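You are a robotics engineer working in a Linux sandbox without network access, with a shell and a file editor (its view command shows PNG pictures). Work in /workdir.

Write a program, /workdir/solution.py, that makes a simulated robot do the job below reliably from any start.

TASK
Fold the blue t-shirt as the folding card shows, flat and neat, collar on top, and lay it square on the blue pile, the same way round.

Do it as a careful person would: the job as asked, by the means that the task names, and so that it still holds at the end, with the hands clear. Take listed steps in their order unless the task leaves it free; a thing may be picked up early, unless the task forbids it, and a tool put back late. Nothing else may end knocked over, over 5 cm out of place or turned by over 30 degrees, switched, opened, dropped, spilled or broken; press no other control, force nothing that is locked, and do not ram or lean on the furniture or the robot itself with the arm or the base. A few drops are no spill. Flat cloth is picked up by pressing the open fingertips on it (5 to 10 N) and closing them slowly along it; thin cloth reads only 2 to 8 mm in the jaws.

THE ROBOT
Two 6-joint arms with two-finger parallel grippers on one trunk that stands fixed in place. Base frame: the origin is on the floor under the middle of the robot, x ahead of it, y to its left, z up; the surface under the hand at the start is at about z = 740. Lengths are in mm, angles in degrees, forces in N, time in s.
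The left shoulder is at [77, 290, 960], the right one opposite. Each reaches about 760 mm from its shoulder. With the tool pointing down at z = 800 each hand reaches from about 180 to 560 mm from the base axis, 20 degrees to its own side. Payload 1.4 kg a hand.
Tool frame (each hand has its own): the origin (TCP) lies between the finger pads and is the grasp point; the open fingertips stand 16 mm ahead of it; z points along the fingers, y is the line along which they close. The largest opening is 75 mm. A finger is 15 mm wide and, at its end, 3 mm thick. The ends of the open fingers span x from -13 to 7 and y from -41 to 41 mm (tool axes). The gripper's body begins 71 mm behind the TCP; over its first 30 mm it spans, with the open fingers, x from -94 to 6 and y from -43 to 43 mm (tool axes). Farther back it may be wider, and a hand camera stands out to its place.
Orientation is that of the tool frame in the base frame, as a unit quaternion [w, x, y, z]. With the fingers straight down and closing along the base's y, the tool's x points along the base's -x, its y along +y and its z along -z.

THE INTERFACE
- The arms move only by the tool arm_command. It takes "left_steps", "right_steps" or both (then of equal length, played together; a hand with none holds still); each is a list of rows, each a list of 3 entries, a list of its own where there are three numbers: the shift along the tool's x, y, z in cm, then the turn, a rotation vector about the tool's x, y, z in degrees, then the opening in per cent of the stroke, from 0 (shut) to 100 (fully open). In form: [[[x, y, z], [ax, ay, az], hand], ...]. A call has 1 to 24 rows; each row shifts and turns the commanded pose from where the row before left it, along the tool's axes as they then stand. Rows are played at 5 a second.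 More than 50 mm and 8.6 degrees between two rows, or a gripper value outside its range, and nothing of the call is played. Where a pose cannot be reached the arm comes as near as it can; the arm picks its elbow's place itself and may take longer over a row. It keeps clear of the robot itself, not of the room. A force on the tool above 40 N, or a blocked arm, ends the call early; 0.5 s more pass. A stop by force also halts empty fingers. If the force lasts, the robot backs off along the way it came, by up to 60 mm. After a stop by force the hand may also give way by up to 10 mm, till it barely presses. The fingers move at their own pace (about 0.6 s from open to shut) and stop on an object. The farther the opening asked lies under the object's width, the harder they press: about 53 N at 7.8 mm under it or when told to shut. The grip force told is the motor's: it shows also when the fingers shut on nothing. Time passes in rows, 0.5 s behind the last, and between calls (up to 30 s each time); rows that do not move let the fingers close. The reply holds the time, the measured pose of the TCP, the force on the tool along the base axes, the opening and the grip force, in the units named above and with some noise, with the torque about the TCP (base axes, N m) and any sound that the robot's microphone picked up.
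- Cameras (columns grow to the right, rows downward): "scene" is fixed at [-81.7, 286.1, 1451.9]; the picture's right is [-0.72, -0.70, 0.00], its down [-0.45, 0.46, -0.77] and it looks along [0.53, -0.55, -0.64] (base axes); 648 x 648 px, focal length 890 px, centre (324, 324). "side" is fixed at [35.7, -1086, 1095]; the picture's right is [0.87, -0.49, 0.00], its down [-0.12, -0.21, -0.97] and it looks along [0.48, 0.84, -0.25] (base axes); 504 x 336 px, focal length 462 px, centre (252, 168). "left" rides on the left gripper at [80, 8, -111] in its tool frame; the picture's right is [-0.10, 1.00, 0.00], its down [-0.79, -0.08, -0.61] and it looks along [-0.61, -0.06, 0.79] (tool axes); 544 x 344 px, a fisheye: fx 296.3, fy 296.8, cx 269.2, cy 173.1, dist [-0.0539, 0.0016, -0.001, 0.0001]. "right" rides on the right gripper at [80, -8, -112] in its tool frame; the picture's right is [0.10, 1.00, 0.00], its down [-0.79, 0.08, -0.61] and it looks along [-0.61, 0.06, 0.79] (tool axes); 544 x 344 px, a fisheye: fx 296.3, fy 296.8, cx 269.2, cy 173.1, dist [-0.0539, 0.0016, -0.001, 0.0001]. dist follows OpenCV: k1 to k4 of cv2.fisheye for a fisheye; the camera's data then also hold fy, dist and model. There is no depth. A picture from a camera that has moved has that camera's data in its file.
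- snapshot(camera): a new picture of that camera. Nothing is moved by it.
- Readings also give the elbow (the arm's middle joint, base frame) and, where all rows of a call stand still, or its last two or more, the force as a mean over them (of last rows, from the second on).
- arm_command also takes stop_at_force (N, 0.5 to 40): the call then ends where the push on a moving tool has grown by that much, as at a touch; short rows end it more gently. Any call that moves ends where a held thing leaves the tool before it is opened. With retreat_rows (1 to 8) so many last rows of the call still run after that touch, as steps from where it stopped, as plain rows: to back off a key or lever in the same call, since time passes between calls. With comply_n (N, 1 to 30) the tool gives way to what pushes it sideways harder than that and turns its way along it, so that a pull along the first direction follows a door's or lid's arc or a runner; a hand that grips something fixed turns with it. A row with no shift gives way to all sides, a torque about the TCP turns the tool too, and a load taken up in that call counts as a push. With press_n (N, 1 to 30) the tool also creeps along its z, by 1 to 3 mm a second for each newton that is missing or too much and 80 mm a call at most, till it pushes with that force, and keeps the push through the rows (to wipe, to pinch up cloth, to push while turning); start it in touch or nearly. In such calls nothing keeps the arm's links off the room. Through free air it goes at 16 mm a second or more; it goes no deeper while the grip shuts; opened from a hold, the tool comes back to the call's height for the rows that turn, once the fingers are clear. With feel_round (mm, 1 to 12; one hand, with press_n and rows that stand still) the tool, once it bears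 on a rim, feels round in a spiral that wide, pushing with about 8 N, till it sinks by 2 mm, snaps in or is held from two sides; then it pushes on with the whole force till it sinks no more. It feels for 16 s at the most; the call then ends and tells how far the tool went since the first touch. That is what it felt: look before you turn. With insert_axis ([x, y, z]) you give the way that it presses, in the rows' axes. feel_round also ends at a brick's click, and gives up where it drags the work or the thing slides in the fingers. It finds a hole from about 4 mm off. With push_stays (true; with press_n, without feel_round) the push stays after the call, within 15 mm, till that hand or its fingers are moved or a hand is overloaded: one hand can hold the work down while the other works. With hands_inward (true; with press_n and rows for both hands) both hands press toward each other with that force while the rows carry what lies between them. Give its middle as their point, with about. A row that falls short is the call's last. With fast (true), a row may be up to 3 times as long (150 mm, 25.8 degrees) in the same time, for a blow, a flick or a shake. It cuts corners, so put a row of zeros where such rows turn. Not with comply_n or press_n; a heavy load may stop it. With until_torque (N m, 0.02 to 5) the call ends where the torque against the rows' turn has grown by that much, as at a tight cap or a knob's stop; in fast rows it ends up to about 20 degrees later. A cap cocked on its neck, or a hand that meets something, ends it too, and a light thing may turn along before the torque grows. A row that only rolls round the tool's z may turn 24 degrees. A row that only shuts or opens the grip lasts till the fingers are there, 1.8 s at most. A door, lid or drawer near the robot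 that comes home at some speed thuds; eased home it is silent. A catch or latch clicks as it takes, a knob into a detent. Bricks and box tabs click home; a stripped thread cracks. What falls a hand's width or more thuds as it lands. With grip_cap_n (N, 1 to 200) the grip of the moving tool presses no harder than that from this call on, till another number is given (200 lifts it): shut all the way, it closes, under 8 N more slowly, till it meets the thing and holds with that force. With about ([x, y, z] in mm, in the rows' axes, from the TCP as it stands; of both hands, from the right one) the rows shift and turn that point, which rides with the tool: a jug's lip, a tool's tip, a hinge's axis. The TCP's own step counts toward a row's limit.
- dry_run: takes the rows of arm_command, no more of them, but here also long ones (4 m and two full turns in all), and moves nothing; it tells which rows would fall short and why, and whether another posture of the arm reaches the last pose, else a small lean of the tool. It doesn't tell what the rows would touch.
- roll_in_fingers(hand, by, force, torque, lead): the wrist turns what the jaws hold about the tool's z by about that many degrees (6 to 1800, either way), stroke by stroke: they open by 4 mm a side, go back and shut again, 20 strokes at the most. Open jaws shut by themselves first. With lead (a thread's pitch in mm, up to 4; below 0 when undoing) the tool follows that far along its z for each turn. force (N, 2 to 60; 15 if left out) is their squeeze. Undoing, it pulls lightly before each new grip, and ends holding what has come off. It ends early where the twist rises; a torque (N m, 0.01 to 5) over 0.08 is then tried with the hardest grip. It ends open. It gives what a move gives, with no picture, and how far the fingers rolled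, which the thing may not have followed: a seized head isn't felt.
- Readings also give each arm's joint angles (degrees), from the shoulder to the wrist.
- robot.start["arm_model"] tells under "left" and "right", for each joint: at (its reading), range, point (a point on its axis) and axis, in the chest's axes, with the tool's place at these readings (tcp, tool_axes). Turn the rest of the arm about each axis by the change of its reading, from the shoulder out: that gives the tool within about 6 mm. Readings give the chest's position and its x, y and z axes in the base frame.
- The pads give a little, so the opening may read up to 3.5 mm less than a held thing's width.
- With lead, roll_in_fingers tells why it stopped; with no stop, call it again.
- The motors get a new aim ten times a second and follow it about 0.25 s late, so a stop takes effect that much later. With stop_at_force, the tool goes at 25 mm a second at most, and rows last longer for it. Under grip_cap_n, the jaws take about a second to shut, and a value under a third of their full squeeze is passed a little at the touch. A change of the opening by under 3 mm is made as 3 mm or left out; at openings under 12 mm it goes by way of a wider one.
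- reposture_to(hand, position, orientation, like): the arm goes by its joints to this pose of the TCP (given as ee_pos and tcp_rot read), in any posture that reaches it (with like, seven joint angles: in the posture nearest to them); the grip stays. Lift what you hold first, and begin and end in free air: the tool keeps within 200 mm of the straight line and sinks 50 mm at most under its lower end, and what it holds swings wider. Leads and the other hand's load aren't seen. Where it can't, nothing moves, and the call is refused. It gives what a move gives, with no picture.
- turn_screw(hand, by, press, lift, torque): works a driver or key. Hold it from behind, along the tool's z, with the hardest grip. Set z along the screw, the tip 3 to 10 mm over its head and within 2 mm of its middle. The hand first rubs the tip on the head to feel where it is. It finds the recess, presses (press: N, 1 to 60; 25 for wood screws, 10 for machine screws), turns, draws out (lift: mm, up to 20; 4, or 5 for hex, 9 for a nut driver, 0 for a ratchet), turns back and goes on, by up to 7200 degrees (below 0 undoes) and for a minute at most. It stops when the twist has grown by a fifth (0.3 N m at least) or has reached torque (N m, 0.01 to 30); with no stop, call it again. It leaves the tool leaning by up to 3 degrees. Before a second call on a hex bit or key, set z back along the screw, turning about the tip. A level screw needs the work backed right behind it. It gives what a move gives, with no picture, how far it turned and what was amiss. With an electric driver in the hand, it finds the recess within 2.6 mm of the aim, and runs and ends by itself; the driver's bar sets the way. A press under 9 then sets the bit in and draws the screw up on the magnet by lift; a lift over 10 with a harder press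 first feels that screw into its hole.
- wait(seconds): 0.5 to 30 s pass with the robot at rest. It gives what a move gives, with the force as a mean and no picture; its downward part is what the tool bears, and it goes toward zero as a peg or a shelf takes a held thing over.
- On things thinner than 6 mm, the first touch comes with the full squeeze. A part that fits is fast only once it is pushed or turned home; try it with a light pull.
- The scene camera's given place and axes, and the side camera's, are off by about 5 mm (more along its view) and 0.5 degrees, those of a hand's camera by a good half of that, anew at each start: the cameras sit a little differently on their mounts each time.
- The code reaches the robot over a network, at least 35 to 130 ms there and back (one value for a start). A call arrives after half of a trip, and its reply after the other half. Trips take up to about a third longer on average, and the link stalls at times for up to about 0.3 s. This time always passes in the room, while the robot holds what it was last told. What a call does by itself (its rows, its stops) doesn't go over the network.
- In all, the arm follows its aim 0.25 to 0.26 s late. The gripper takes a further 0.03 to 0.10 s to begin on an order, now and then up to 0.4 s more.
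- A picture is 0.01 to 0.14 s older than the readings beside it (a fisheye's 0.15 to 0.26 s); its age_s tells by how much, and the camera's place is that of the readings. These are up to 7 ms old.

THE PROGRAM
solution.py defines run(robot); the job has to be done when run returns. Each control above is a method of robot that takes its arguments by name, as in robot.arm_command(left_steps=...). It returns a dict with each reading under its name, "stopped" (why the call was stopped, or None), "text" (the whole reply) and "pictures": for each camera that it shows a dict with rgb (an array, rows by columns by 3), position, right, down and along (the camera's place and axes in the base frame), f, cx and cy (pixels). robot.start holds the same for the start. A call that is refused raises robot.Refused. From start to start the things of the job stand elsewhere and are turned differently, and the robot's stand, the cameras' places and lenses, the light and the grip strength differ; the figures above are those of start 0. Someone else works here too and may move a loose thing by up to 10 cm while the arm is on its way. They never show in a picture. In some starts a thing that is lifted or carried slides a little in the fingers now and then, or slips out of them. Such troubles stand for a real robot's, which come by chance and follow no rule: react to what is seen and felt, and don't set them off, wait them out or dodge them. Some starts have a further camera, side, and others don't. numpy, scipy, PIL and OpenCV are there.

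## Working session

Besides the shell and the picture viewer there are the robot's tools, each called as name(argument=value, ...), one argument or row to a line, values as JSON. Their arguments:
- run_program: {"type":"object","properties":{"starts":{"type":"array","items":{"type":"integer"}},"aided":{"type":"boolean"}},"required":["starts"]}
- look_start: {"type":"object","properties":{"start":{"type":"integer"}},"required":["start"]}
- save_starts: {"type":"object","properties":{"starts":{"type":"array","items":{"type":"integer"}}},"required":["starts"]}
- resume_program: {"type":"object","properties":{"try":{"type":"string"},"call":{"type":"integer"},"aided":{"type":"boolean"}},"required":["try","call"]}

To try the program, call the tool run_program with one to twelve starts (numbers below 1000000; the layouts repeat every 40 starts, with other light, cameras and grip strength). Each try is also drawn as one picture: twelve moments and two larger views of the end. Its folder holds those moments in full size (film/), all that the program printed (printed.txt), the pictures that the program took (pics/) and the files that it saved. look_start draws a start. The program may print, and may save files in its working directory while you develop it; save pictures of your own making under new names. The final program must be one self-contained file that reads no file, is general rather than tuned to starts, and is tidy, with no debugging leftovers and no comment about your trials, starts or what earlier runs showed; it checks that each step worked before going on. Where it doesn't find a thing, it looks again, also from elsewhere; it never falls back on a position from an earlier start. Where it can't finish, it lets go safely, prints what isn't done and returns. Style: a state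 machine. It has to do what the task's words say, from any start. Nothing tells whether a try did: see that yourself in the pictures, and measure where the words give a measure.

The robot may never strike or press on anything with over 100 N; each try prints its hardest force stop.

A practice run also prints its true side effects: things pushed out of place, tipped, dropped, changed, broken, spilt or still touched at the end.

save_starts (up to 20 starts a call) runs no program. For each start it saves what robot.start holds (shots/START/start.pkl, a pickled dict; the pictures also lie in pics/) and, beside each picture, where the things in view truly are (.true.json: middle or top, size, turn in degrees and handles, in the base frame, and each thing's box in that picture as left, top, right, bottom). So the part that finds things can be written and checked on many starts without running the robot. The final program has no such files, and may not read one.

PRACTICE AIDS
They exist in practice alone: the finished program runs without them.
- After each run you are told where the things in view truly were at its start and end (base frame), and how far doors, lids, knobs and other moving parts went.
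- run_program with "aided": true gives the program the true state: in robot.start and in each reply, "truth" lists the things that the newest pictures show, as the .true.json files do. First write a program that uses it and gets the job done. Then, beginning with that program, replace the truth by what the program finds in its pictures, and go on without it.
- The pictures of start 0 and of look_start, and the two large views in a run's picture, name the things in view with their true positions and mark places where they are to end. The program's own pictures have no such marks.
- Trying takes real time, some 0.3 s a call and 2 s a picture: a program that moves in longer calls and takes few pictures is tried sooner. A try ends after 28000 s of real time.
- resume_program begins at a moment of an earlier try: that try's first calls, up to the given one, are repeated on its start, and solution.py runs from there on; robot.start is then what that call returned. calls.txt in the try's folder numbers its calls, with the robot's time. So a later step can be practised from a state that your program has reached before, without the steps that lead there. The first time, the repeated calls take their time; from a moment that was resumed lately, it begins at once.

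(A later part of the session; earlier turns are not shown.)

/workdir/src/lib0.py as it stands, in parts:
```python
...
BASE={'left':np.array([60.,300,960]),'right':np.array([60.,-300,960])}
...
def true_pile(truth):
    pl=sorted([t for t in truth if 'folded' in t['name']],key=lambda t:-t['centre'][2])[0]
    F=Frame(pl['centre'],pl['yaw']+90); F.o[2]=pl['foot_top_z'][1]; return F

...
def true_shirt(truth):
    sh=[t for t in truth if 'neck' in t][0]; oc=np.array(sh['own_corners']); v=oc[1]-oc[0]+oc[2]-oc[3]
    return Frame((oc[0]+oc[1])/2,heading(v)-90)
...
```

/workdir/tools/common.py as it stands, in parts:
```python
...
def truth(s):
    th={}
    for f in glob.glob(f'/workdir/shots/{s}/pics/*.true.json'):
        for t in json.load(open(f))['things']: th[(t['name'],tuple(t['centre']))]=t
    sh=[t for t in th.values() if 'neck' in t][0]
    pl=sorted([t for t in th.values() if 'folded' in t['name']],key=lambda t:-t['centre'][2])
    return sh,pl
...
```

```bash
cd /workdir; cat src/lib1.py src/lib2.py src/lib3.py src/lib4.py
```

```text
# ---- vectorised posture search
def unit(v): return v/np.maximum(np.linalg.norm(v,axis=-1,keepdims=True),1e-9)
def dot(a,b): return (a*b).sum(-1)
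HAND_BALLS=np.array([[80,0,-111,24],[45,0,-120,12],[-44,0,-120,33],[-44,0,-155,33]]+[[x,y,-86,20] for x in(-78,-44,-10) for y in(-28,28)]+[[-30,0,-55,16]],float)
def posture(h,p,R):
    """p (n,3), R (n,3,3) -> excess over the limits (n), balls (n,m,3), radii (m)"""
    x,z=R[...,0],R[...,2]; W=p-L4*z-OFF*x; e=unit((W-BASE[h])*[1,1,0]); n=np.cross(UP,e)
    d=unit(z-dot(z,n)[:,None]*n); x0=np.cross(n,d); P=W-L3*d; S=BASE[h]+20*e
    r,v=dot(P-S,e),(P-S)[:,2]; D=np.hypot(r,v)
    el=np.arccos(np.clip((D*D-L1*L1-L2*L2)/(2*L1*L2),-1,1)); q2=np.arctan2(r,v)-np.arctan2(L2*np.sin(el),L1+L2*np.cos(el))
    q4=np.degrees(np.arctan2(dot(d,e),d[:,2])%(2*np.pi)-q2-el)-13.76; q5=np.degrees(np.arcsin(np.clip(dot(z,n),-1,1)))
    q6=np.degrees(np.arctan2(dot(x,np.cross(z,x0)),dot(x,x0)))
    over=np.maximum.reduce([D-500,3*(abs(q4)-83),3*(abs(q5)-75),3*(abs(q6)-111),170-D])
    E=S+L1*(np.sin(q2)[:,None]*e+np.cos(q2)[:,None]*UP); up=np.cross(unit(P-E),n); E2=E+45*up+.25*(P-E)
    arm=[S+t*(E-S) for t in(.3,.5,.7,.85,1)]+[E2+t*(P-E2) for t in(0,.25,.5,.75,1)]+[W,W-60*x0]
    hand=p[:,None]+np.einsum('nij,mj->nmi',R,HAND_BALLS[:,:3])
    return over,np.concatenate([np.stack(arm,1),hand],1)
RADII=np.r_[[58]*5,[58]*4,48,42,42,HAND_BALLS[:,3]]
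def box_distance(P,centre,half,R=np.eye(3)):
    q=abs((P-centre)@R)-half
    return np.linalg.norm(np.maximum(q,0),axis=-1)+np.minimum(q.max(-1),0)
def trouble(h,p,R,other=None,boxes=(),floor=TABLE):
    over,B=posture(h,p,R)
    gaps=[B[:,5:,2]-floor-RADII[5:]-6, box_distance(B[:,5:],np.array([30,0,835.]),np.array([130,470,58.]))-RADII[5:]-16]
    gaps+=[box_distance(B,*bx)-RADII-8 for bx in boxes]
    if other is not None:
        gaps.append((np.linalg.norm(B[:,:,None]-other,axis=-1)-RADII[:,None]-RADII).min(-1)-22)
    return np.maximum(over,np.max([-g.min(1) for g in gaps],0))
def balls(h,p,R): return posture(h,p[None],R[None])[1][0]
def oris(A):
    return Rot.from_euler('ZXY',np.c_[A[:,0],A[:,2],-A[:,1]],degrees=True).as_matrix()@DOWN
def solve(h,tip,want,weight=(1,1,1),near=None,again=True,**kw):
    """angles (yaw, tilt, side) nearest to those wanted with which the fingertips reach tip"""
    want=np.array(want,float); best=want if near is None else np.array(near,float)
    grid=np.stack(np.meshgrid(*[np.arange(-3,4.)]*3),-1).reshape(-1,3)
    for step in ((25,10,4,1.5) if near is None else (4,1.5)):
        A=best+grid*step; R=oris(A); t=trouble(h,tip-R@TIP,R,**kw)
        c=(((A-want)*weight)**2).sum(1)**.5+6*np.maximum(t,0); k=c.argmin(); best=A[k]
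    if near is not None and t[k]>6 and again:
        for _ in range(3):
            best,tk=solve(h,tip,want,weight,best,again=False,**kw)
            if tk<=6: break
        return best,tk
    return best,t[k]
def pose_of(tip,A):
    R=oris(np.array([A],float))[0]; return tcp(tip,R),R
from scipy.optimize import least_squares
from scipy.spatial import cKDTree
HALF=[(0,166.5),(265,167),(251,206),(254,211),(341,256),(348,253),(378,208),(402,167),(418,125),(437,70),(451,54),(440,32),(435,0)]
SHIRT=np.array(HALF+[(a,-b) for a,b in HALF[-2::-1]],float)
class Outline:
    def __init__(s,poly):
        P=[];N=[]; poly=np.array(poly,float)
        for a,b in zip(poly,np.roll(poly,-1,0)):
            L=np.linalg.norm(b-a); n=max(1,int(L)); d=(b-a)/L
            P.append(a+((np.arange(n)+.5)/n)[:,None]*(b-a)); N.append(np.tile([-d[1],d[0]],(n,1)))
        s.P=np.vstack(P); s.N=np.vstack(N); s.tree=cKDTree(s.P)
FLAT=Outline(SHIRT)
def rays(c,uv):
    x=(uv[:,0]-c['cx'])/c['f']; y=(uv[:,1]-c['cy'])/c.get('fy',c['f'])
    if c.get('model')=='fisheye':
        rd=np.hypot(x,y)+1e-9; t=rd.copy(); k=c['dist']
        for _ in range(8): t2=t*t; t=rd/(1+t2*(k[0]+t2*(k[1]+t2*(k[2]+t2*k[3]))))
        d=np.stack([x/rd*np.sin(t),y/rd*np.sin(t),np.cos(t)],1)
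    else: d=unit(np.stack([x,y,np.ones_like(x)],1))
    return d@np.array([c['right'],c['down'],c['along']])
def on_plane(o,d,z): return o+((z-o[2])/np.minimum(d[:,2],-1e-3))[:,None]*d
def edges(c):
    im=cv2.GaussianBlur(c['rgb'].astype(np.float32),(0,0),0.8)+4
    q=np.log(im[...,2]/im[...,0])
    blue=((q>0.2)&(im[...,2]>22)).astype(np.uint8); wood=((q<-0.55)&(im[...,0]>1.08*im[...,1])).astype(np.uint8)
    ok=(cv2.dilate(blue,np.ones((7,7)))&cv2.dilate(wood,np.ones((7,7))))>0; d=im[...,2]-im[...,0]
    def loc(m):
        m=cv2.erode(m,np.ones((3,3))).astype(np.float32); return cv2.blur(d*m,(11,11))/(cv2.blur(m,(11,11))+1e-6)
    e=d-(loc(blue)+loc(wood))/2; pts=[]
    for ax in (0,1):
        a=e[:-1,:-1]; b=e[1:,:-1] if ax==0 else e[:-1,1:]
        i,j=np.nonzero((a*b<0)&ok[:-1,:-1]&(abs(a-b)>3)); t=a[i,j]/(a[i,j]-b[i,j])
        pts.append(np.stack([j+t*(ax==1),i+t*(ax==0)],1))
    return np.vstack(pts)
def local_shift(c,F,at,outline=FLAT,radius=70,z=3):
    """how far the cloth round the point at (u,v) appears shifted in this picture, in the base frame"""
    P=on_plane(np.array(c['position']),rays(c,edges(c)),TABLE+z)-F.o; Q=np.c_[P@F.u,P@F.v]-at
    Q=Q[np.linalg.norm(Q,axis=1)<radius+25]; x=np.zeros(3)
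    if len(Q)<30: return np.zeros(3)
    move=lambda x:(Q-x[:2])@rot(UP,x[2])[:2,:2]+at
    for gate in (35,25,15,10,6):
        M=move(x); dist,i=outline.tree.query(M); k=(dist<gate)&(np.linalg.norm(M-at,axis=1)<radius)
        x=least_squares(lambda x:np.r_[dot(move(x)-outline.P[i],outline.N[i])[k]/6,x/[15,15,4]],x,loss='soft_l1').x
    log('   local',x,k.sum())
    return x[0]*F.u+x[1]*F.v
def tip_of(b,h): p,R=b.pose(h); return p+R@TIP
def transit(b,tg,rise=0):
    """straight moves for the hands, the tool leaning as needed on the way; tg: hand -> (tip, angles, opening)"""
    paths={}; tg={h:v for h,v in tg.items() if np.linalg.norm(v[0]-b.cmd[h][0]-b.cmd[h][1]@TIP)>2 or np.abs(np.array(v[1])-angles(b.cmd[h][1])).max()>5}
    if not tg: return
    n=max(max(np.linalg.norm(t-b.cmd[h][0]-b.cmd[h][1]@TIP)/45,np.abs(np.array(A)-angles(b.cmd[h][1])).max()/7) for h,(t,A,g) in tg.items()); n=int(np.ceil(n))
    for h,(t,A,g) in tg.items():
        t0=b.cmd[h][0]+b.cmd[h][1]@TIP; A0=angles(b.cmd[h][1]); path=[]; last=A0
        for k in range(1,n+1):
            s=k/n; tip=t0+s*(t-t0)+UP*rise*np.sin(np.pi*s); want=A0+s*(np.array(A)-A0)
            last,_=solve(h,tip,want,near=want); path.append((*pose_of(tip,last),g))
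        paths[h]=path
    b.play('transit',paths)
def angles(R):
    a=Rot.from_matrix(R@DOWN).as_euler('ZXY',degrees=True); return np.array([a[0],-a[2],a[1]])
PARK={'left':(np.array([300,330,900.]),(0,0,0),75),'right':(np.array([290,-310,900.]),(0,0,0),75)}
OTHER={'left':'right','right':'left'}; HAND={1:'left',-1:'right'}
def pinch(b,F,G,P,outline=FLAT,radius=70,z0=2):
    """G: hand -> dict(at edge point (u,v), inw, yaw, w opening, ins inner finger from the edge, shift, tip side lean)"""
    S={}
    for h,g in G.items():
        A,t=solve(h,F(*g['at'],2)+g['inw']*(g['ins']-g['w']/2),(g['yaw'],g.get('tilt',0),g.get('side',0)),g.get('wt',(2,1,8))); ax=dirn(A[0]+90); ax=ax*np.sign(ax@g['inw'])
        S[h]=[F(*g['at'])+ax*g['ins'],ax,A]; log(h,A,round(t))
    W={h:G[h]['w'] for h in G}
    mid=lambda h,g: S[h][0]-S[h][1]*(W[h]/2-(W[h]-g)/2*G[h]['shift']+1)
    transit(b,{h:(mid(h,W[h])+UP*80,S[h][2],W[h]) for h in S})
    b.play('hover',{h:[(*pose_of(mid(h,W[h])+UP*(20+z0),S[h][2]),W[h])]*2 for h in S})
    err={h:(tip_of(b,h)-mid(h,W[h]))*[1,1,0] for h in S}; off={}
    for h in S: off[h]=local_shift(b.snap(h)[0],F,np.array(G[h]['at']),outline,radius); S[h][0]=S[h][0]+off[h]; S[h][2]=solve(h,mid(h,W[h])-UP*10,S[h][2],G[h].get('wt',(2,1,8)),S[h][2])[0]
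    def at(h,g,z,f): return (*pressed(h,*pose_of(mid(h,g)-err[h]+UP*z,S[h][2]),f),g)
    b.play('down',{h:[at(h,W[h],12+z0,0),at(h,W[h],3,0),at(h,W[h],3,P['F'])] for h in S})
    z={h:tip_of(b,h)[2]-TABLE for h in S}; log('   miss',[tip_of(b,h)-mid(h,W[h]) for h in S])
    if P.get('pics'): b.snap(*S)
    b.play('close',{h:[at(h,g,z[h],P['F']) for g in np.linspace(W[h],0,P['nc']+1)[1:]]+[at(h,0,z[h],P['F'])] for h in S})
    if P.get('pics'): b.snap(*S)
    return {h:dict(anchor=S[h][0],off=off[h],A=S[h][2],z=z[h],tip=tip_of(b,h)) for h in S}
def carry(b,H,goal,k,rel,n=12,pic=True,wt=(1,1,1)):
    """goal: hand -> (tip, wanted angles)"""
    paths={};ends={}
    for h,(T,A1) in goal.items():
        p0=H[h]['tip']; A=H[h]['A']; d=np.linalg.norm((T-p0)[:2])/2; path=[]; last=A
        for a in np.linspace(0,1,n+1)[1:]:
            s=(1-np.cos(np.pi*a))/2; tip=p0+(T-p0)*s+UP*(k*d*np.sin(np.pi*a))
            last,t=solve(h,tip,A+a*(np.array(A1)-A),wt,near=last); path.append((*pose_of(tip,last),0))
        paths[h]=path; ends[h]=(tip,last,unit((T-p0)*[1,1,0])); log('   end',h,last,round(t))
    b.play('fold',paths); log('   miss',[tip_of(b,h)-ends[h][0] for h in ends])
    if pic: b.snap(*ends)
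    paths={}
    for h,(tip,A,go) in ends.items():
        paths[h]=[]
        for a,zz,g in rel:
            A=solve(h,tip+go*a+UP*zz,A,wt,near=A)[0]; paths[h].append((*pose_of(tip+go*a+UP*zz,A),g))
    b.play('release',paths)
def view(b,F,tag,u=90,v=0,h='left',z=215):
    transit(b,{OTHER[h]:PARK[OTHER[h]],h:(F(u,v,z),solve(h,F(u,v,z),(F.ang,0,0))[0],75)})
    b.snap(h); show_truth(tag,b.truth,F)
def mirror(p,a,c):
    d=unit(c-a); r=p-a; return a+2*(r@d)*d-r
def rect(u0,u1,v0,v1): return Outline([(u0,v1),(u1,v1),(u1,v0),(u0,v0)])
def true_box(truth,F):
    sh=[t for t in truth if 'neck' in t][0]; C=np.array(sh['corners'])-F.o; return np.c_[C@F.u,C@F.v]
import glob,re
def run_no(): return int(re.findall(r'runs/(\d+)',os.getcwd())[0]) if 'runs' in os.getcwd() else int(os.environ.get('RUN',0))
def resume(robot,src,call):
    b=Body(robot); st=start_no(); log('cwd',os.getcwd())
    if 'runs' in os.getcwd(): b.cmd,b.grip=pickle.load(open('/workdir/runs/%s_start%d/cmd_%03d.pkl'%(src,st,call),'rb'))
    b.n=call; th={}
    for f in glob.glob('/workdir/shots/%d/pics/*.true.json'%st):
        import json
        for t in json.load(open(f))['things']: th[(t['name'],tuple(t['centre']))]=t
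    b.truth=robot.start['truth']
    return b,true_shirt(list(th.values())),true_pile(list(th.values()))
def bundle(b,F):
    """frame at the middle of the bundle, half length, half width"""
    C=true_box(b.truth,F); C=C[np.argsort(C[:,0])]; n,f=C[:2].mean(0),C[2:].mean(0); w=(np.ptp(C[:2,1])+np.ptp(C[2:,1]))/4
    return Frame(F(*(n+f)/2),F.ang+heading(f-n)),np.linalg.norm(f-n)/2,w
def follow(b,tag,h,pts,wt=(3,1,1),**kw):
    """pts: (tip, wanted angles, opening)"""
    path=[]; A=angles(b.cmd[h][1])
    for tip,want,g in pts: A,t=solve(h,tip,want,wt,near=A if np.abs(A-want).max()>12 else want); path.append((*pose_of(tip,A),g))
    if t>3: log('   trouble',t)
    b.play(tag,{h:path},**kw)
def grab(b,h,c,yaw,w,F=9,shift=np.zeros(3),top=45,nc=6):
    A,t=solve(h,c-UP*10,(yaw,0,0),(4,1,3)); log(h,A,round(t))
    transit(b,{h:(c+UP*(top+40),A,w)}); b.play('hover',{h:[(*pose_of(c+UP*top,A),w)]*2}); err=(tip_of(b,h)-c)*[1,1,0]
    at=lambda g,z,f:(*pressed(h,*pose_of(c-err+UP*z+shift*(1-g/w),A),f),g)
    b.play('down',{h:[at(w,20,0),at(w,8,0),at(w,6,F/2),at(w,6,F)]}); b.snap(h)
    b.play('close',{h:[at(g,6,F) for g in np.linspace(w,0,nc+1)[1:]]+[at(0,6,F)]}); b.snap(h)
    return tip_of(b,h),A
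def final_views(b,Pl):
    h='right'; transit(b,{h:(Pl(-40,0,190),solve(h,Pl(-40,0,190),(Pl.ang,-15,0))[0],75)}); b.snap(h); show_truth('pile',b.truth,Pl); b.snap('scene')
    log('mid',[t['centre'] for t in b.truth if 'neck' in t])
def slide(b,h,B,T,F=4,w=75,at=(0,0)):
    c=B(*at); A,t=solve(h,c,(B.ang+(60 if h=='right' else -60),0,0),(.3,2,4)); log(h,A,round(t)); dy=A[0]-B.ang
    transit(b,{h:(c+UP*90,A,w)}); P=lambda c,A,z,f:(*pressed(h,*pose_of(c+UP*z,A),f),w)
    b.play('down',{h:[P(c,A,45,0),P(c,A,28,0),P(c,A,14,0),P(c,A,12,F)]}); b.snap(h); path=[]
    for a in np.linspace(0,1,19)[1:]:
        s=(1-np.cos(np.pi*a))/2; G=Frame(B.o+s*(T.o-B.o),B.ang+s*(T.ang-B.ang)); G.o[2]=B.o[2]; A=solve(h,G(*at),(G.ang+dy,0,0),(4,2,4),near=A)[0]; path.append(P(G(*at),A,12,F))
    b.play('slide',{h:path}); b.snap(h); b.play('up',{h:[P(T(*at),A,40,0),P(T(*at),A,80,0)]})
```

```bash
cd /workdir; cat src/e9.py; echo ------------; cat src/e7.py
```

```text
REL=((4,0,10),(10,0,22),(16,0,32),(24,6,32),(30,25,32),(30,70,32))
def stereo(b,h,G,tag,z=170):
    for v in(-45,0,45):
        A=solve(h,G(-30,0,z),(G.ang,-20,0))[0]; transit(b,{OTHER[h]:PARK[OTHER[h]],h:(G(-30,v,z),A,75)}); b.snap(h,tag=tag)
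    pickle.dump((G.o,G.ang),open('f_%s.pkl'%tag,'wb'))
def arc(b,h,p0,A0,T,A1,k,skew,n,rel,wt=(1,1,1)):
    d=np.linalg.norm((T-p0)[:2])/2; pts=[]; A0=np.array(A0,float); A1=np.array(A1,float)
    for a in np.linspace(0,1,n+1)[1:]:
        s=(1-np.cos(np.pi*a))/2; pts.append((p0+(T-p0)*s+UP*k*d*np.sin(np.pi*a)*(1-skew*max(0,2*s-1)**.7),A0+a*(A1-A0),0))
    follow(b,'fold',h,pts,wt); b.snap(h); go=unit((T-p0)*[1,1,0]); A=angles(b.cmd[h][1]); log('   end',A,tip_of(b,h)-T)
    follow(b,'release',h,[(T+go*a+UP*z,A,g) for a,z,g in rel],wt)
def sleeve(b,F,sg,P):
    h=HAND[sg]; transit(b,{OTHER[h]:PARK[OTHER[h]]})
    g=dict(at=(P['su'],sg*(209+(P['su']-251)*.52)),inw=-sg*F.v,yaw=F.ang+sg*P['syaw'],w=P['sw'],ins=P['sins'],shift=1)
    H=pinch(b,F,{h:g},dict(P,pics=0))[h]
    T=mirror(H['anchor']-H['off'],F(0,sg*P['v0']),F(400,sg*P['v1']))
    arc(b,h,H['tip'],H['A'],T+UP*P['hend'],(F.ang-sg*P['syaw'],0,sg*P['lean']),P['sk'],P['skew'],P['sn'],P['rel'])
def repair(b,F,sg,P):
    sh=[t for t in b.truth if 'neck' in t][0]; c=np.array(sh['own_corners'][(sg+1)//2],float); c[2]=TABLE
    if sg*(c-F.o)@F.v<105: return
    h=HAND[sg]; transit(b,{OTHER[h]:PARK[OTHER[h]]}); log('REPAIR',sg)
    tip,A=grab(b,h,c-sg*F.v*20,F.ang,36,8,top=25)
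    arc(b,h,tip,A,F(15,sg*45,12),(F.ang,0,0),.8,0,8,REL); return True
def hem_up(b,F,P):
    h='right' if F(400,0)[1]<20 else 'left'; sg=1 if h=='left' else -1; transit(b,{OTHER[h]:PARK[OTHER[h]]})
    C=true_box(b.truth,F); C=C[np.argsort(C[:,0])]; v0=C[:2,1].mean(); v1=C[2:,1].mean()
    H=pinch(b,F,{h:dict(at=(0,v0),inw=F.u,yaw=F.ang-sg*90,w=P['uw'],ins=P['uins'],shift=.5)},dict(P,pics=0),rect(0,400,v0-92,v0+92),50,8)[h]
    arc(b,h,H['tip'],H['A'],F(P['uend']-P['uins'],v1,25),(F.ang-sg*90,0,sg*15),P['uk'],P['uskew'],16,((3,0,10),(9,2,20),(16,5,28),(24,12,28),(22,35,28),(0,70,28)),(2,3,1))
def pat(b,h,G,spots,F,yaw,z):
    for u,v in spots:
        c=G(u,v); A=solve(h,c,(G.ang+yaw,0,0),(4,1,4))[0]; Pz=lambda zz,f:(*pressed(h,*pose_of(c+UP*zz,A),f),60)
        transit(b,{h:(c+UP*65,A,60)}); b.play('pat',{h:[Pz(40,0),Pz(z+6,0),Pz(z,F/2),Pz(z,F),Pz(z,F),Pz(z,F),Pz(z+10,0),Pz(65,0)]})
def hang(b,F,Pl,P):
    B,L,W=bundle(b,F); h='right'; transit(b,{'left':PARK['left']}); w=P['fw']
    tip0,A=grab(b,h,B(-L+P['fins']-w/2,0),B.ang+90,w); H=2*L-P['fcut']
    follow(b,'lift',h,[(tip0+B.u*P['fgo']*(1-np.cos(a*np.pi/2))+UP*290*a,A,0) for a in np.linspace(0,1,10)[1:]]); t0=tip0+B.u*P['fgo']+UP*290
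    far=P['far']; top=Pl(far,0,H+25); R=lambda y,t:angles(rot(Pl.v,-t)@ori(y)); tilt=P['tilt']; arc=P['arc']
    follow(b,'swing',h,[(t0+(top-t0)*(1-np.cos(np.pi*a))/2,R(A[0]+(Pl.ang-90-A[0])*a,tilt),0) for a in np.linspace(0,1,24)[1:]]); b.snap('scene','left',tag='hang'); pts=[]
    for a in np.linspace(0,1,P['ln']+1):
        s,c=np.sin(a*np.pi/2),np.cos(a*np.pi/2); pts.append((Pl(far+(P['near']-far)*(arc*s+(1-arc)*a),0,16+(H-16)*(arc*c+(1-arc)*(1-a))),R(Pl.ang-90,tilt+a*(P['etilt']-tilt)),0))
    follow(b,'lay',h,pts); b.snap('scene',h); tip,A=pts[-1][:2]
    follow(b,'release',h,[(tip-Pl.u*a+UP*z,A,g) for a,z,g in((0,0,12),(2,0,24),(8,3,34),(12,20,34),(0,70,34))])
def run(robot):
    b=Body(robot); st=start_no(); F=true_shirt(robot.start['truth']); Pl=true_pile(robot.start['truth'])
    P=dict(F=8,nc=5,su=330,syaw=10,sw=34,sins=22,v0=97,v1=100,sk=.85,skew=0,sn=12,hend=13,lean=0,rel=REL,uw=36,uins=41,uend=435,uk=.85,uskew=0,
           fw=44,fins=32,fcut=5,fgo=80,far=112,near=-92,arc=.5,tilt=0,etilt=30,ln=12,iron=0,push=0)
    P.update({3:dict(iron=1),17:dict(skew=.6,uskew=.5,push=1),25:dict(lean=-25,fw=34,fins=24),24:dict(syaw=27,fw=56,fins=44,iron=1),28:dict(sn=7,arc=1,far=125),7:dict(su=340,sins=30,sw=40,arc=0,push=1),
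              20:dict(skew=.6,lean=-25,tilt=-20,etilt=20),23:dict(sk=1.05,skew=.6,ln=6),34:dict(sk=.6,uk=.6,ln=22),29:dict(syaw=-15,fgo=0,etilt=0),11:dict(hend=4,skew=.4,uk=1,fgo=160),38:dict(su=315,sins=18,sw=28,iron=1)}[st])
    for sg in (-1,1): sleeve(b,F,sg,P)
    stereo(b,'left',Frame(F(300,0),F.ang),'sides'); show_truth('sides',b.truth,F)
    if any([repair(b,F,sg,P) for sg in(-1,1)]): view(b,F,'repaired',40)
    hem_up(b,F,P); view(b,F,'up',200,0,'left',190)
    B,L,W=bundle(b,F); T=Frame((420,-50),0); transit(b,{'left':PARK['left']}); slide(b,'right',B,T)
    stereo(b,'right',T,'staged'); show_truth('staged',b.truth,T)
    if P['iron']:
        B,L,W=bundle(b,T); pat(b,'right',B,[(-L+12,-42),(-L+12,42)],15,0,8); stereo(b,'right',T,'ironed'); show_truth('ironed',b.truth,T)
    hang(b,T,Pl,P); stereo(b,'right',Pl,'pile'); show_truth('pile',b.truth,Pl); b.snap('scene',tag='pile')
    if P['push']:
        B=Frame(Pl.o,Pl.ang); B.o[2]=Pl.o[2]; T=Frame(Pl(12,-12),Pl.ang); T.o[2]=Pl.o[2]; slide(b,'right',B,T)
        stereo(b,'right',Pl,'pushed'); show_truth('pushed',b.truth,Pl)
------------
REL=((4,0,10),(10,0,22),(16,0,32),(24,6,32),(30,25,32),(30,70,32))
def sleeve(b,F,sg,P):
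    h=HAND[sg]; transit(b,{OTHER[h]:PARK[OTHER[h]]})
    g=dict(at=(P['su'],sg*(209+(P['su']-251)*.52)),inw=-sg*F.v,yaw=F.ang+sg*10,w=P['sw'],ins=P['sins'],shift=1)
    H=pinch(b,F,{h:g},dict(P,pics=0)); off=H[h]['off']
    T=mirror(H[h]['anchor']-off,F(0,sg*P['v0']),F(400,sg*P['v1']))
    carry(b,H,{h:(T+UP*13,(F.ang-sg*10,0,0))},P['sk'],REL,12,False)
def hem_up(b,F,P):
    if P['one']:
        transit(b,{'left':PARK['left']}); G={'right':dict(at=(0,0),inw=F.u,yaw=F.ang+90,w=P['uw'],ins=P['uins'],shift=P['ushift'])}
    else: G={HAND[sg]:dict(at=(0,sg*P['uv']),inw=F.u,yaw=F.ang-sg*90,tilt=24,w=P['uw'],ins=P['uins'],shift=P['ushift'],wt=(4,3,8)) for sg in(1,-1)}
    H=pinch(b,F,G,P,rect(0,400,-87,87),70,8)
    goal={}
    for h in H:
        sg=1 if h=='left' else -1; v=0 if P['one'] else sg*P['uv']
        goal[h]=(F(P['uend']-P['uins'],v,25),(F.ang-sg*90,0 if P['one'] else 26,sg*15))
    carry(b,H,goal,P['uk'],((3,0,10),(9,2,20),(16,5,28),(24,12,28),(22,35,28),(0,70,28)),16,wt=(2,3,1))
def flip(b,F,Pl,P):
    C=true_box(b.truth,F); C=C[np.argsort(C[:,0])]; u0=C[:2,0].mean(); vm=C[:2,1].mean(); h='right'
    transit(b,{'left':PARK['left']})
    H=pinch(b,F,{h:dict(at=(u0,vm),inw=F.u,yaw=F.ang+90,w=P['fw'],ins=P['fins'],shift=0,wt=(8,2,1))},dict(P,F=10),rect(u0,u0+220,vm-92,vm+92),130,20)[h]
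    path=[]; A=H['A']; L=215
    for a in np.linspace(0,1,9)[1:]:
        tip=H['tip']+F.u*90*(1-np.cos(a*np.pi/2))+UP*300*a; A,t=solve(h,tip,H['A'],(3,1,1),near=A); path.append((*pose_of(tip,A),0))
    b.play('lift',{h:path}); b.snap(h,'scene','left')
    top=Pl(P['far'],0,L+25); R1=rot(Pl.v,-30)@ori(Pl.ang-90); A1=angles(R1); path=[]; A0=A; t0=tip
    for a in np.linspace(0,1,25)[1:]:
        tip=t0+(top-t0)*a; R=rot(Pl.v,-30)@ori(A0[0]+(Pl.ang-90-A0[0])*a); w=angles(R); A,t=solve(h,tip,w,(3,1,1),near=w); path.append((*pose_of(tip,A),0))
    log('top',A,t); b.play('swing',{h:path}); b.snap(h,'scene','left'); path=[]
    for a in np.linspace(0,1,13):
        s,c=np.sin(a*np.pi/2),np.cos(a*np.pi/2); m=P['arc']
        tip=Pl(P['far']+(P['near']-P['far'])*(m*s+(1-m)*a),0,10+(L-10)*(m*c+(1-m)*(1-a))); A,t=solve(h,tip,A1,(3,1,1),near=A); path.append((*pose_of(tip,A),0))
    b.play('lay',{h:path[:7]}); b.snap(h,'scene'); b.play('lay',{h:path[7:]}); b.snap(h)
    b.play('release',{h:[(*pose_of(tip-Pl.u*a+UP*z,A),g) for a,z,g in((0,0,12),(4,0,24),(12,3,34),(24,15,34),(30,60,34))]})
    view(b,Pl,'pile',-60,0,'right',150); b.snap('scene')
def run(robot):
    b=Body(robot); st=start_no(); F=true_shirt(robot.start['truth'])
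    P=dict(F=8,nc=5,pics=1,su=325,sw=34,sins=24,v0=90,v1=90,sk=.85,one=0,uv=66,ushift=.5,uw=36,uins=41,uend=425,uk=.85,fw=44,fins=32,far=110,near=-98,arc=.5)
    edge=dict(uw=40,uins=28)
    P.update({3:{},17:dict(edge,su=290),25:dict(sk=.6,uk=.6),24:dict(edge,v0=75,fins=50),28:dict(su=270,fw=60,fins=45),7:dict(one=1,su=290,sins=40),
              20:dict(edge,sk=.6,su=290,uk=1),23:dict(one=1,v0=75,su=305),34:dict(sk=1,arc=.9,uk=1)}[st])
    for sg in (-1,1): sleeve(b,F,sg,P)
    view(b,F,'sides'); hem_up(b,F,P); view(b,F,'up',200,0,'left',190)
    flip(b,F,true_pile(robot.start['truth']),P)
```

```bash
cd /workdir; cat tools/pv.py; cat tools/sum.sh; cat tools/fake.py; cat tools/common.py; ls runs/014_start28 runs/014_start28/film; ls v | tail -30
```

```text
# pv.py out H run 'starts' tag[:k] ... : one row per tag; hand pictures are turned upright and cropped; scene pictures cropped round the pile (or CTR)
import sys; sys.path.insert(0,'/workdir/tools'); from common import *
out,H,run=sys.argv[1],int(sys.argv[2]),sys.argv[3]; rows=[]; crop=[float(x) for x in os.environ.get('CROP','.15,.85,.2,1').split(',')]
for group in sys.argv[4].split('/'):
  for tag in sys.argv[5:]:
    ims=[]; t,k=(tag.split(':')+['-1'])[:2]
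    for s in group.split():
        fs=sorted(glob.glob(f'/workdir/runs/{run}_start{s}/p_{t}*.pkl'),key=lambda f:f[-7:]); W=int(H*544*(crop[1]-crop[0])/344/(crop[3]-crop[2]))
        if not -len(fs)<=int(k)<len(fs): ims.append(np.zeros((H,W,3),np.uint8)); continue
        c=pickle.load(open(fs[int(k)],'rb')); im=c['rgb'][:,:,::-1]; c={k:np.array(v) if isinstance(v,(list,tuple)) else v for k,v in c.items()}
        if c.get('model')=='fisheye': im=im[::-1,::-1]; h,w=im.shape[:2]; im=im[int(crop[2]*h):int(crop[3]*h),int(crop[0]*w):int(crop[1]*w)]
        else:
            ctr=np.array(truth(int(s)%40)[1][0]['centre'])+[0,0,float(os.environ.get('DZ',70))]; u=proj(c,ctr); r=c['f']*float(os.environ.get('RAD',170))/np.linalg.norm(ctr-c['position'])
            im=cv2.getRectSubPix(np.ascontiguousarray(im),(int(2*r*W/H),int(2*r)),(float(u[0]),float(u[1])))
        im=cv2.resize(im,(W,H),interpolation=cv2.INTER_AREA if im.shape[0]>H else cv2.INTER_CUBIC).astype(np.float32); im=np.clip(im*min(2,215/np.percentile(im[...,0:3].max(2),85)),0,255).astype(np.uint8)
        cv2.putText(im,f'{s} {tag}',(3,13),0,.45,(0,255,255),1); ims.append(im)
    rows.append(np.hstack(ims))
w=max(r.shape[1] for r in rows); cv2.imwrite(out,np.vstack([np.pad(r,((0,0),(0,w-r.shape[1]),(0,0))) for r in rows]))
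for d in runs/$1_*; do echo "== $d $(grep -c '!reach' $d/log.txt) reach, $(grep -c 'stopped\|out of reach' $d/log.txt) short; gaps $(grep ' close ' $d/log.txt | grep -o ' g[0-9.]*' | tr -d '\n'); $(grep -o 't[0-9.]* real[0-9]*' $d/log.txt | tail -1)"; grep -h "$2" $d/log.txt | cut -c1-${3:-170}; done
# runs solution.py against a robot that only follows its commands (kinematic check)
import sys,os; sys.path.insert(0,'/workdir/tools'); sys.path.insert(0,'/workdir'); from common import *
from scipy.spatial.transform import Rotation as Rot
os.makedirs('/tmp/fake_start%s'%sys.argv[1],exist_ok=True); os.chdir('/tmp/fake_start%s'%sys.argv[1])
import solution as S
class R:
    def __init__(s,n):
        s.start=load(n); sh,pl=truth(n); s.start['truth']=[sh]+pl; s.r=dict(s.start); s.r['text']=''; s.r['stopped']=None
    def arm_command(s,**k):
        s.r=dict(s.r)
        for h in S.HANDS:
            p=np.array(s.r[h+'_ee_pos'],float); Rm=S.quat(s.r[h+'_tcp_rot'])
            for d,a,g in k.get(h+'_steps',[]): p=p+Rm@np.array(d)*10; Rm=Rm@S.rot(a,1)
            q=Rot.from_matrix(Rm).as_quat(); s.r[h+'_ee_pos']=p; s.r[h+'_tcp_rot']=np.r_[q[3],q[:3]]
        s.r['time_s']+=.5+.2*max(len(k.get(h+'_steps',[])) for h in S.HANDS); return s.r
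    def snapshot(s,camera): return s.r
S.local_shift=lambda *a,**k:np.zeros(3)
if hasattr(S,'true_box'): S.true_box=lambda t,F:np.array([[222,90],[222,-90],[440,90],[440,-90.]])-(0 if abs(F.o[0]-420)>1 else np.array([331,0]))
S.run(R(int(sys.argv[1])))
import pickle,json,numpy as np,cv2,glob,os
np.set_printoptions(precision=1, suppress=True, linewidth=200)
def load(s): return pickle.load(open(f'/workdir/shots/{s}/start.pkl','rb'))
def truth(s):
    th={}
    for f in glob.glob(f'/workdir/shots/{s}/pics/*.true.json'):
        for t in json.load(open(f))['things']: th[(t['name'],tuple(t['centre']))]=t
    sh=[t for t in th.values() if 'neck' in t][0]
    pl=sorted([t for t in th.values() if 'folded' in t['name']],key=lambda t:-t['centre'][2])
    return sh,pl
def loadpic(f):
    f=f[:-4] if f.endswith('.png') else f
    c=json.load(open(f+'.json')); c={k:(np.array(v) if isinstance(v,list) else v) for k,v in c.items()}
    c['rgb']=cv2.imread(f+'.png')[:,:,::-1].copy(); return c
def proj(c,P):
    d=P-c['position']; x=d@c['right']; y=d@c['down']; z=d@c['along']
    if c.get('model')=='fisheye':
        r=np.hypot(x,y)+1e-9; t=np.arctan2(r,z); k=c['dist']; t2=t*t
        s=t*(1+t2*(k[0]+t2*(k[1]+t2*(k[2]+t2*k[3]))))/r
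        s=np.where(t<1.3,s,1e3)
        return np.stack([c['cx']+c['f']*x*s,c['cy']+c['fy']*y*s],-1)
    z=np.where(z>1,z,1e-3)
    return np.stack([c['cx']+c['f']*x/z,c['cy']+c['f']*y/z],-1)
def top(c,z=742,x0=100,x1=950,y0=-750,y1=650,res=2):
    X,Y=np.meshgrid(np.arange(x1,x0,-res),np.arange(y1,y0,-res),indexing='ij')
    uv=proj(c,np.stack([X,Y,np.full(X.shape,z)],-1).astype(float)).astype(np.float32)
    return cv2.remap(np.ascontiguousarray(c['rgb'][:,:,::-1]),uv[...,0],uv[...,1],cv2.INTER_LINEAR)
def shirt_frame(sh):
    oc=np.array(sh['own_corners'])[:,:2]; hm=(oc[0]+oc[1])/2; v=(oc[1]-oc[0])+(oc[2]-oc[3]); v/=np.linalg.norm(v)
    return hm,np.array([v[1],-v[0]]),v
runs/014_start28:
calls.txt
cmd_001.pkl
cmd_002.pkl
cmd_003.pkl
cmd_004.pkl
cmd_005.pkl
cmd_006.pkl
cmd_007.pkl
cmd_008.pkl
cmd_009.pkl
cmd_010.pkl
cmd_011.pkl
cmd_012.pkl
cmd_013.pkl
cmd_014.pkl
cmd_015.pkl
cmd_016.pkl
cmd_017.pkl
cmd_018.pkl
cmd_019.pkl
cmd_020.pkl
cmd_021.pkl
cmd_022.pkl
cmd_023.pkl
cmd_024.pkl
cmd_025.pkl
cmd_026.pkl
cmd_027.pkl
cmd_028.pkl
cmd_029.pkl
cmd_030.pkl
cmd_031.pkl
cmd_032.pkl
cmd_033.pkl
cmd_034.pkl
cmd_035.pkl
cmd_036.pkl
cmd_037.pkl
cmd_038.pkl
cmd_039.pkl
cmd_040.pkl
cmd_041.pkl
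cmd_042.pkl
cmd_043.pkl
cmd_044.pkl
cmd_045.pkl
cmd_046.pkl
cmd_047.pkl
cmd_048.pkl
cmd_049.pkl
cmd_050.pkl
cmd_051.pkl
cmd_052.pkl
cmd_053.pkl
cmd_054.pkl
cmd_055.pkl
cmd_056.pkl
cmd_057.pkl
cmd_058.pkl
cmd_059.pkl
cmd_060.pkl
cmd_061.pkl
cmd_062.pkl
cmd_063.pkl
cmd_064.pkl
cmd_065.pkl
cmd_066.pkl
cmd_067.pkl
cmd_068.pkl
cmd_069.pkl
f_pile.pkl
f_sides.pkl
f_staged.pkl
film
film.png
log.pkl
log.txt
p_close_right_053.pkl
p_down_right_038.pkl
p_down_right_051.pkl
p_fold_left_017.pkl
p_fold_left_031.pkl
p_fold_right_008.pkl
p_hang_left_058.pkl
p_hang_scene_057.pkl
p_hover_left_013.pkl
p_hover_left_027.pkl
p_hover_right_004.pkl
p_lay_right_061.pkl
p_lay_scene_060.pkl
p_pile_right_064.pkl
p_pile_right_066.pkl
p_pile_right_068.pkl
p_pile_scene_069.pkl
p_sides_left_020.pkl
p_sides_left_022.pkl
p_sides_left_024.pkl
p_slide_right_040.pkl
p_staged_right_043.pkl
p_staged_right_045.pkl
p_staged_right_047.pkl
p_transit_left_034.pkl
pics
printed.txt
solution.py

runs/014_start28/film:
00_0s.png
01_12s.png
02_19s.png
03_32s.png
04_44s.png
05_56s.png
06_62s.png
07_73s.png
08_87s.png
09_91s.png
10_97s.png
11_99s.png
a.png
b.png
scenes0.png
scenes1.png
sides0.png
sides1.png
```

View /workdir/start0/pics/000_scene.png

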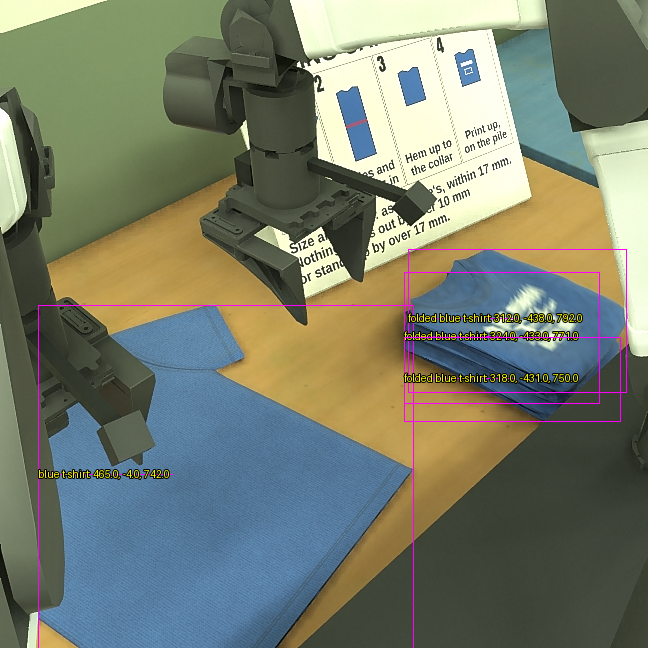

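View /workdir/runs/014_start28/film.png

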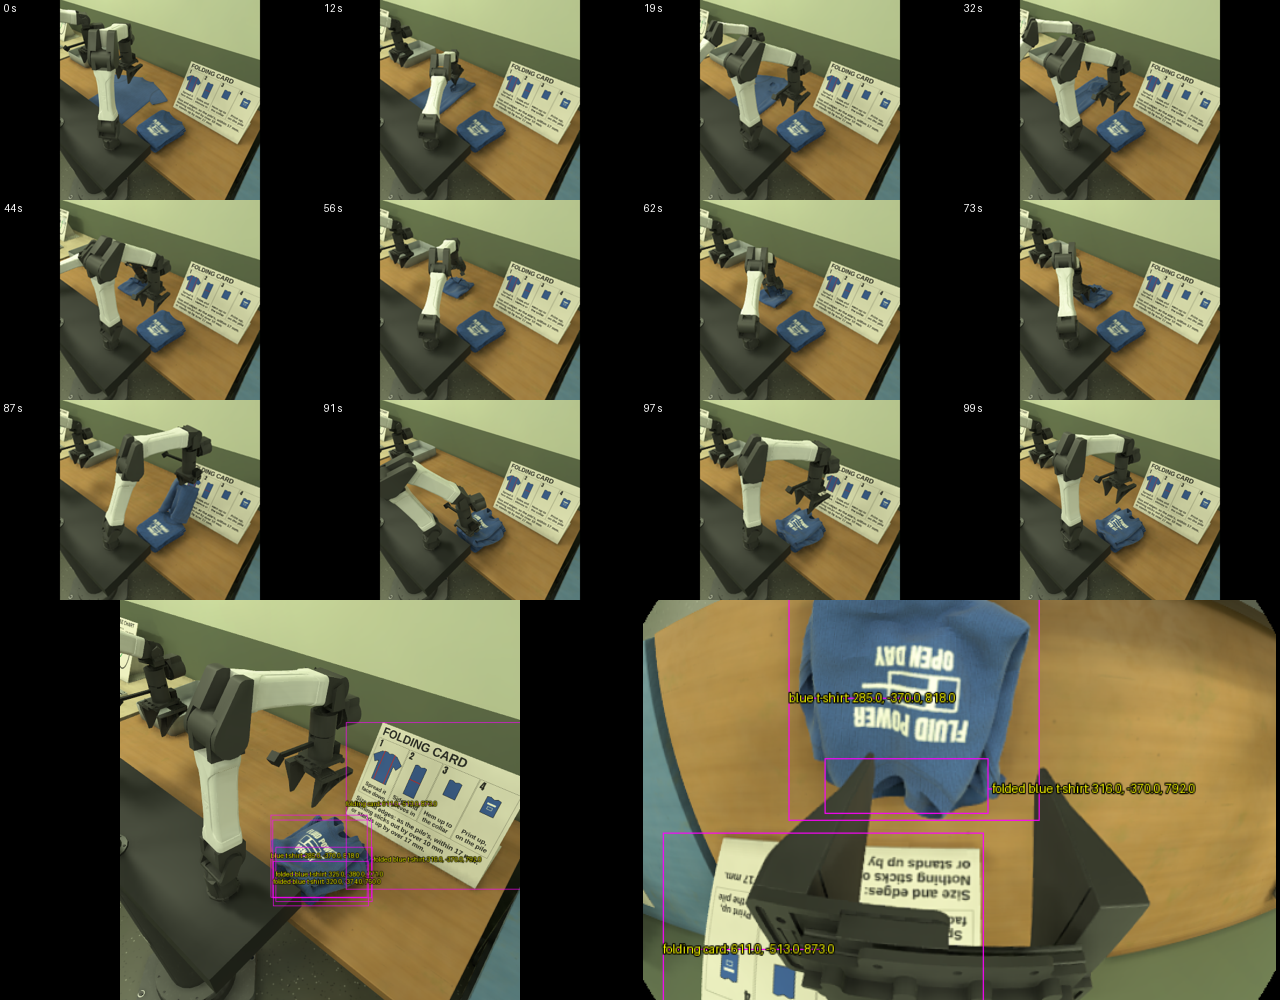

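```bash
cd /workdir; python tools/pv.py v/a.png 250 010 "3 17 25 24 28/7 20 23 34" transit:0 transit:1; cat shots/3/pics/000_scene.true.json | head -c 2500
```

```text
{"time_s": 0.0, "things": [{"name": "blue t-shirt", "centre": [425.0, 40.0, 742.0], "corners": [[196.0, -131.0, 742.0], [544.0, -210.0, 743.0], [534.0, 293.0, 742.0], [191.0, 202.0, 742.0]], "top_z": 749.0, "own_corners": [[196.0, -131.0, 742.0], [191.0, 202.0, 742.0], [534.0, 293.0, 742.0], [544.0, -210.0, 743.0]], "lies_open": 1.0, "neck": [628.0, 43.0, 742.0], "box": [129, 158, 399, 348]}, {"name": "folded blue t-shirt", "centre": [378.0, -363.0, 792.0], "size": [189.0, 229.0, 21.0], "yaw": -109.0, "tilt": 0, "foot_top_z": [782.0, 802.0], "box": [206, 370, 380, 497]}, {"name": "folded blue t-shirt", "centre": [386.0, -370.0, 771.0], "size": [189.0, 229.0, 21.0], "yaw": -107.0, "tilt": 0, "foot_top_z": [758.0, 783.0], "box": [214, 404, 384, 505]}, {"name": "folded blue t-shirt", "centre": [382.0, -361.0, 750.0], "size": [189.0, 229.0, 21.0], "yaw": -110.0, "tilt": 0, "foot_top_z": [738.0, 762.0], "box": [210, 416, 379, 511]}]}
```

View /workdir/v/a.png

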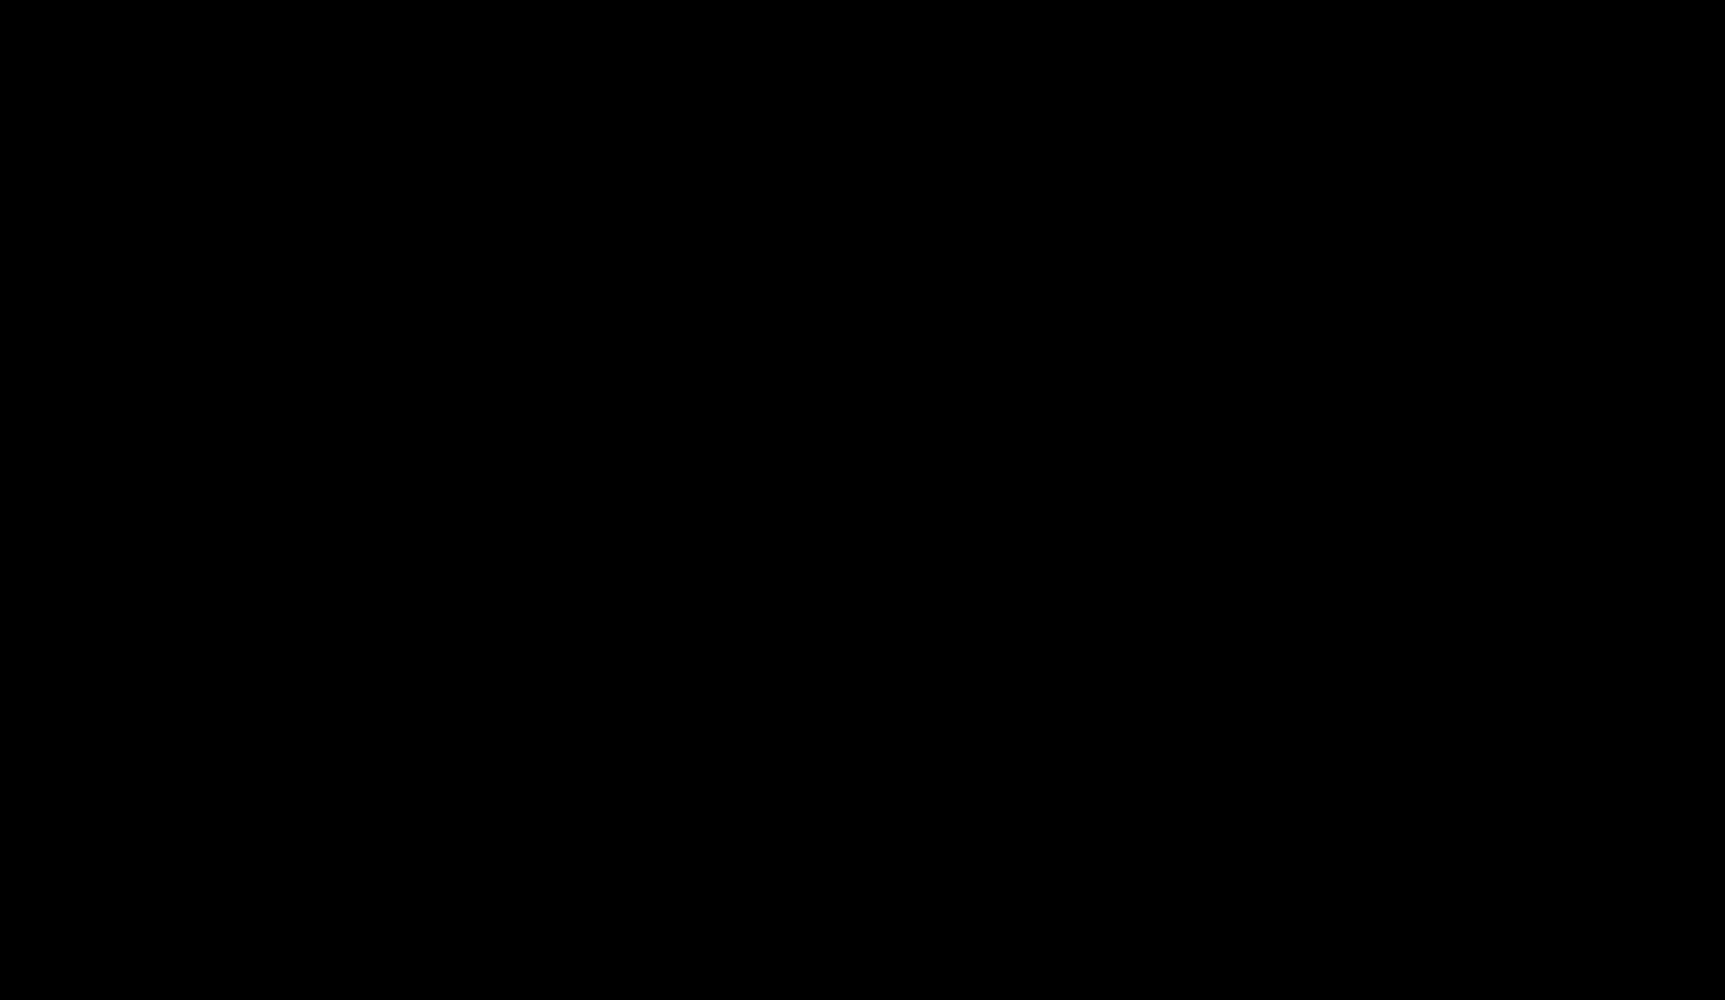

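```bash
cd /workdir; cat > tools/t7.py <<'E'
import sys; sys.path.insert(0,'/workdir/tools'); from common import *
exec(open('/workdir/src/lib0.py').read())
out=[]
for s in range(40):
    sh,pl=truth(s); P=true_pile(pl); F=true_shirt([sh]); B=BASE['left']
    d=lambda p:np.linalg.norm(p-B)
    out.append((d(P(112,75,225)),s,P.o[:2],P.ang,d(P(-100,75,20)),F.o[:2],F.ang))
for o in sorted(out,key=lambda o:o[0]): print('%d far %.0f near %.0f pile %s %.0f shirt %s %.0f'%(o[1],o[0],o[4],o[2].round(),o[3],o[5].round(),o[6]))
E
python tools/t7.py
```

```text
26 far 637 near 573 pile [ 314. -304.] 4 shirt [204. 114.] 5
33 far 649 near 597 pile [ 310. -327.] 6 shirt [206. 116.] 12
31 far 662 near 664 pile [ 438. -313.] 30 shirt [304. 118.] 1
24 far 665 near 660 pile [ 335. -365.] 19 shirt [202.   0.] 4
35 far 667 near 567 pile [ 390. -273.] 1 shirt [324. 100.] -2
8 far 670 near 622 pile [ 360. -331.] 11 shirt [272.  84.] 5
38 far 676 near 634 pile [ 302. -366.] 7 shirt [185.  76.] 4
4 far 677 near 633 pile [ 352. -346.] 11 shirt [215.  32.] 14
7 far 700 near 637 pile [ 323. -371.] 3 shirt [216.  62.] -3
29 far 711 near 632 pile [ 315. -375.] -2 shirt [230.  36.] 5
12 far 712 near 677 pile [ 364. -386.] 13 shirt [258.  48.] 2
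25 far 719 near 660 pile [ 330. -392.] 4 shirt [213.  56.] -0
14 far 723 near 643 pile [ 347. -374.] 0 shirt [290. -14.] 15
23 far 724 near 683 pile [ 300. -420.] 6 shirt [204.  67.] -6
2 far 724 near 620 pile [ 461. -295.] 4 shirt [322.  94.] -3
15 far 724 near 574 pile [ 327. -326.] -23 shirt [232. 162.] -6
28 far 726 near 619 pile [ 316. -370.] -10 shirt [195.   4.] 3
27 far 729 near 626 pile [ 350. -363.] -6 shirt [250. -18.] -1
5 far 731 near 622 pile [ 390. -341.] -4 shirt [283.  66.] 7
19 far 731 near 713 pile [ 371. -415.] 17 shirt [234.  62.] 2
18 far 735 near 667 pile [ 362. -390.] 4 shirt [263.   4.] -4
37 far 737 near 660 pile [ 379. -378.] 3 shirt [268.  53.] 4
0 far 745 near 703 pile [ 312. -438.] 6 shirt [238. -47.] 11
32 far 746 near 587 pile [ 420. -295.] -18 shirt [307.  38.] 9
36 far 749 near 625 pile [ 333. -375.] -14 shirt [240. -10.] 10
11 far 751 near 687 pile [ 308. -431.] 0 shirt [202. 101.] -5
17 far 754 near 686 pile [ 318. -428.] 0 shirt [206.  40.] -1
1 far 755 near 638 pile [ 428. -342.] -4 shirt [330. 156.] 0
30 far 756 near 674 pile [ 387. -392.] 2 shirt [188.  57.] 7
10 far 756 near 709 pile [ 341. -436.] 7 shirt [ 200. -116.] 11
34 far 762 near 689 pile [ 301. -439.] -3 shirt [204.  68.] -0
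3 far 775 near 627 pile [ 378. -363.] -19 shirt [194.  36.] 1
6 far 780 near 705 pile [ 351. -439.] 0 shirt [250.  22.] 11
21 far 781 near 735 pile [ 440. -420.] 14 shirt [284.  -6.] 6
9 far 797 near 738 pile [ 341. -473.] 3 shirt [226.  24.] -13
39 far 798 near 712 pile [ 367. -445.] -2 shirt [194.   8.] 9
16 far 801 near 699 pile [ 401. -421.] -4 shirt [274. -42.] 3
13 far 802 near 657 pile [ 400. -386.] -17 shirt [244.  68.] -5
22 far 845 near 707 pile [ 364. -456.] -19 shirt [244. -39.] 12
20 far 864 near 746 pile [ 379. -488.] -12 shirt [192. -10.] 6
```

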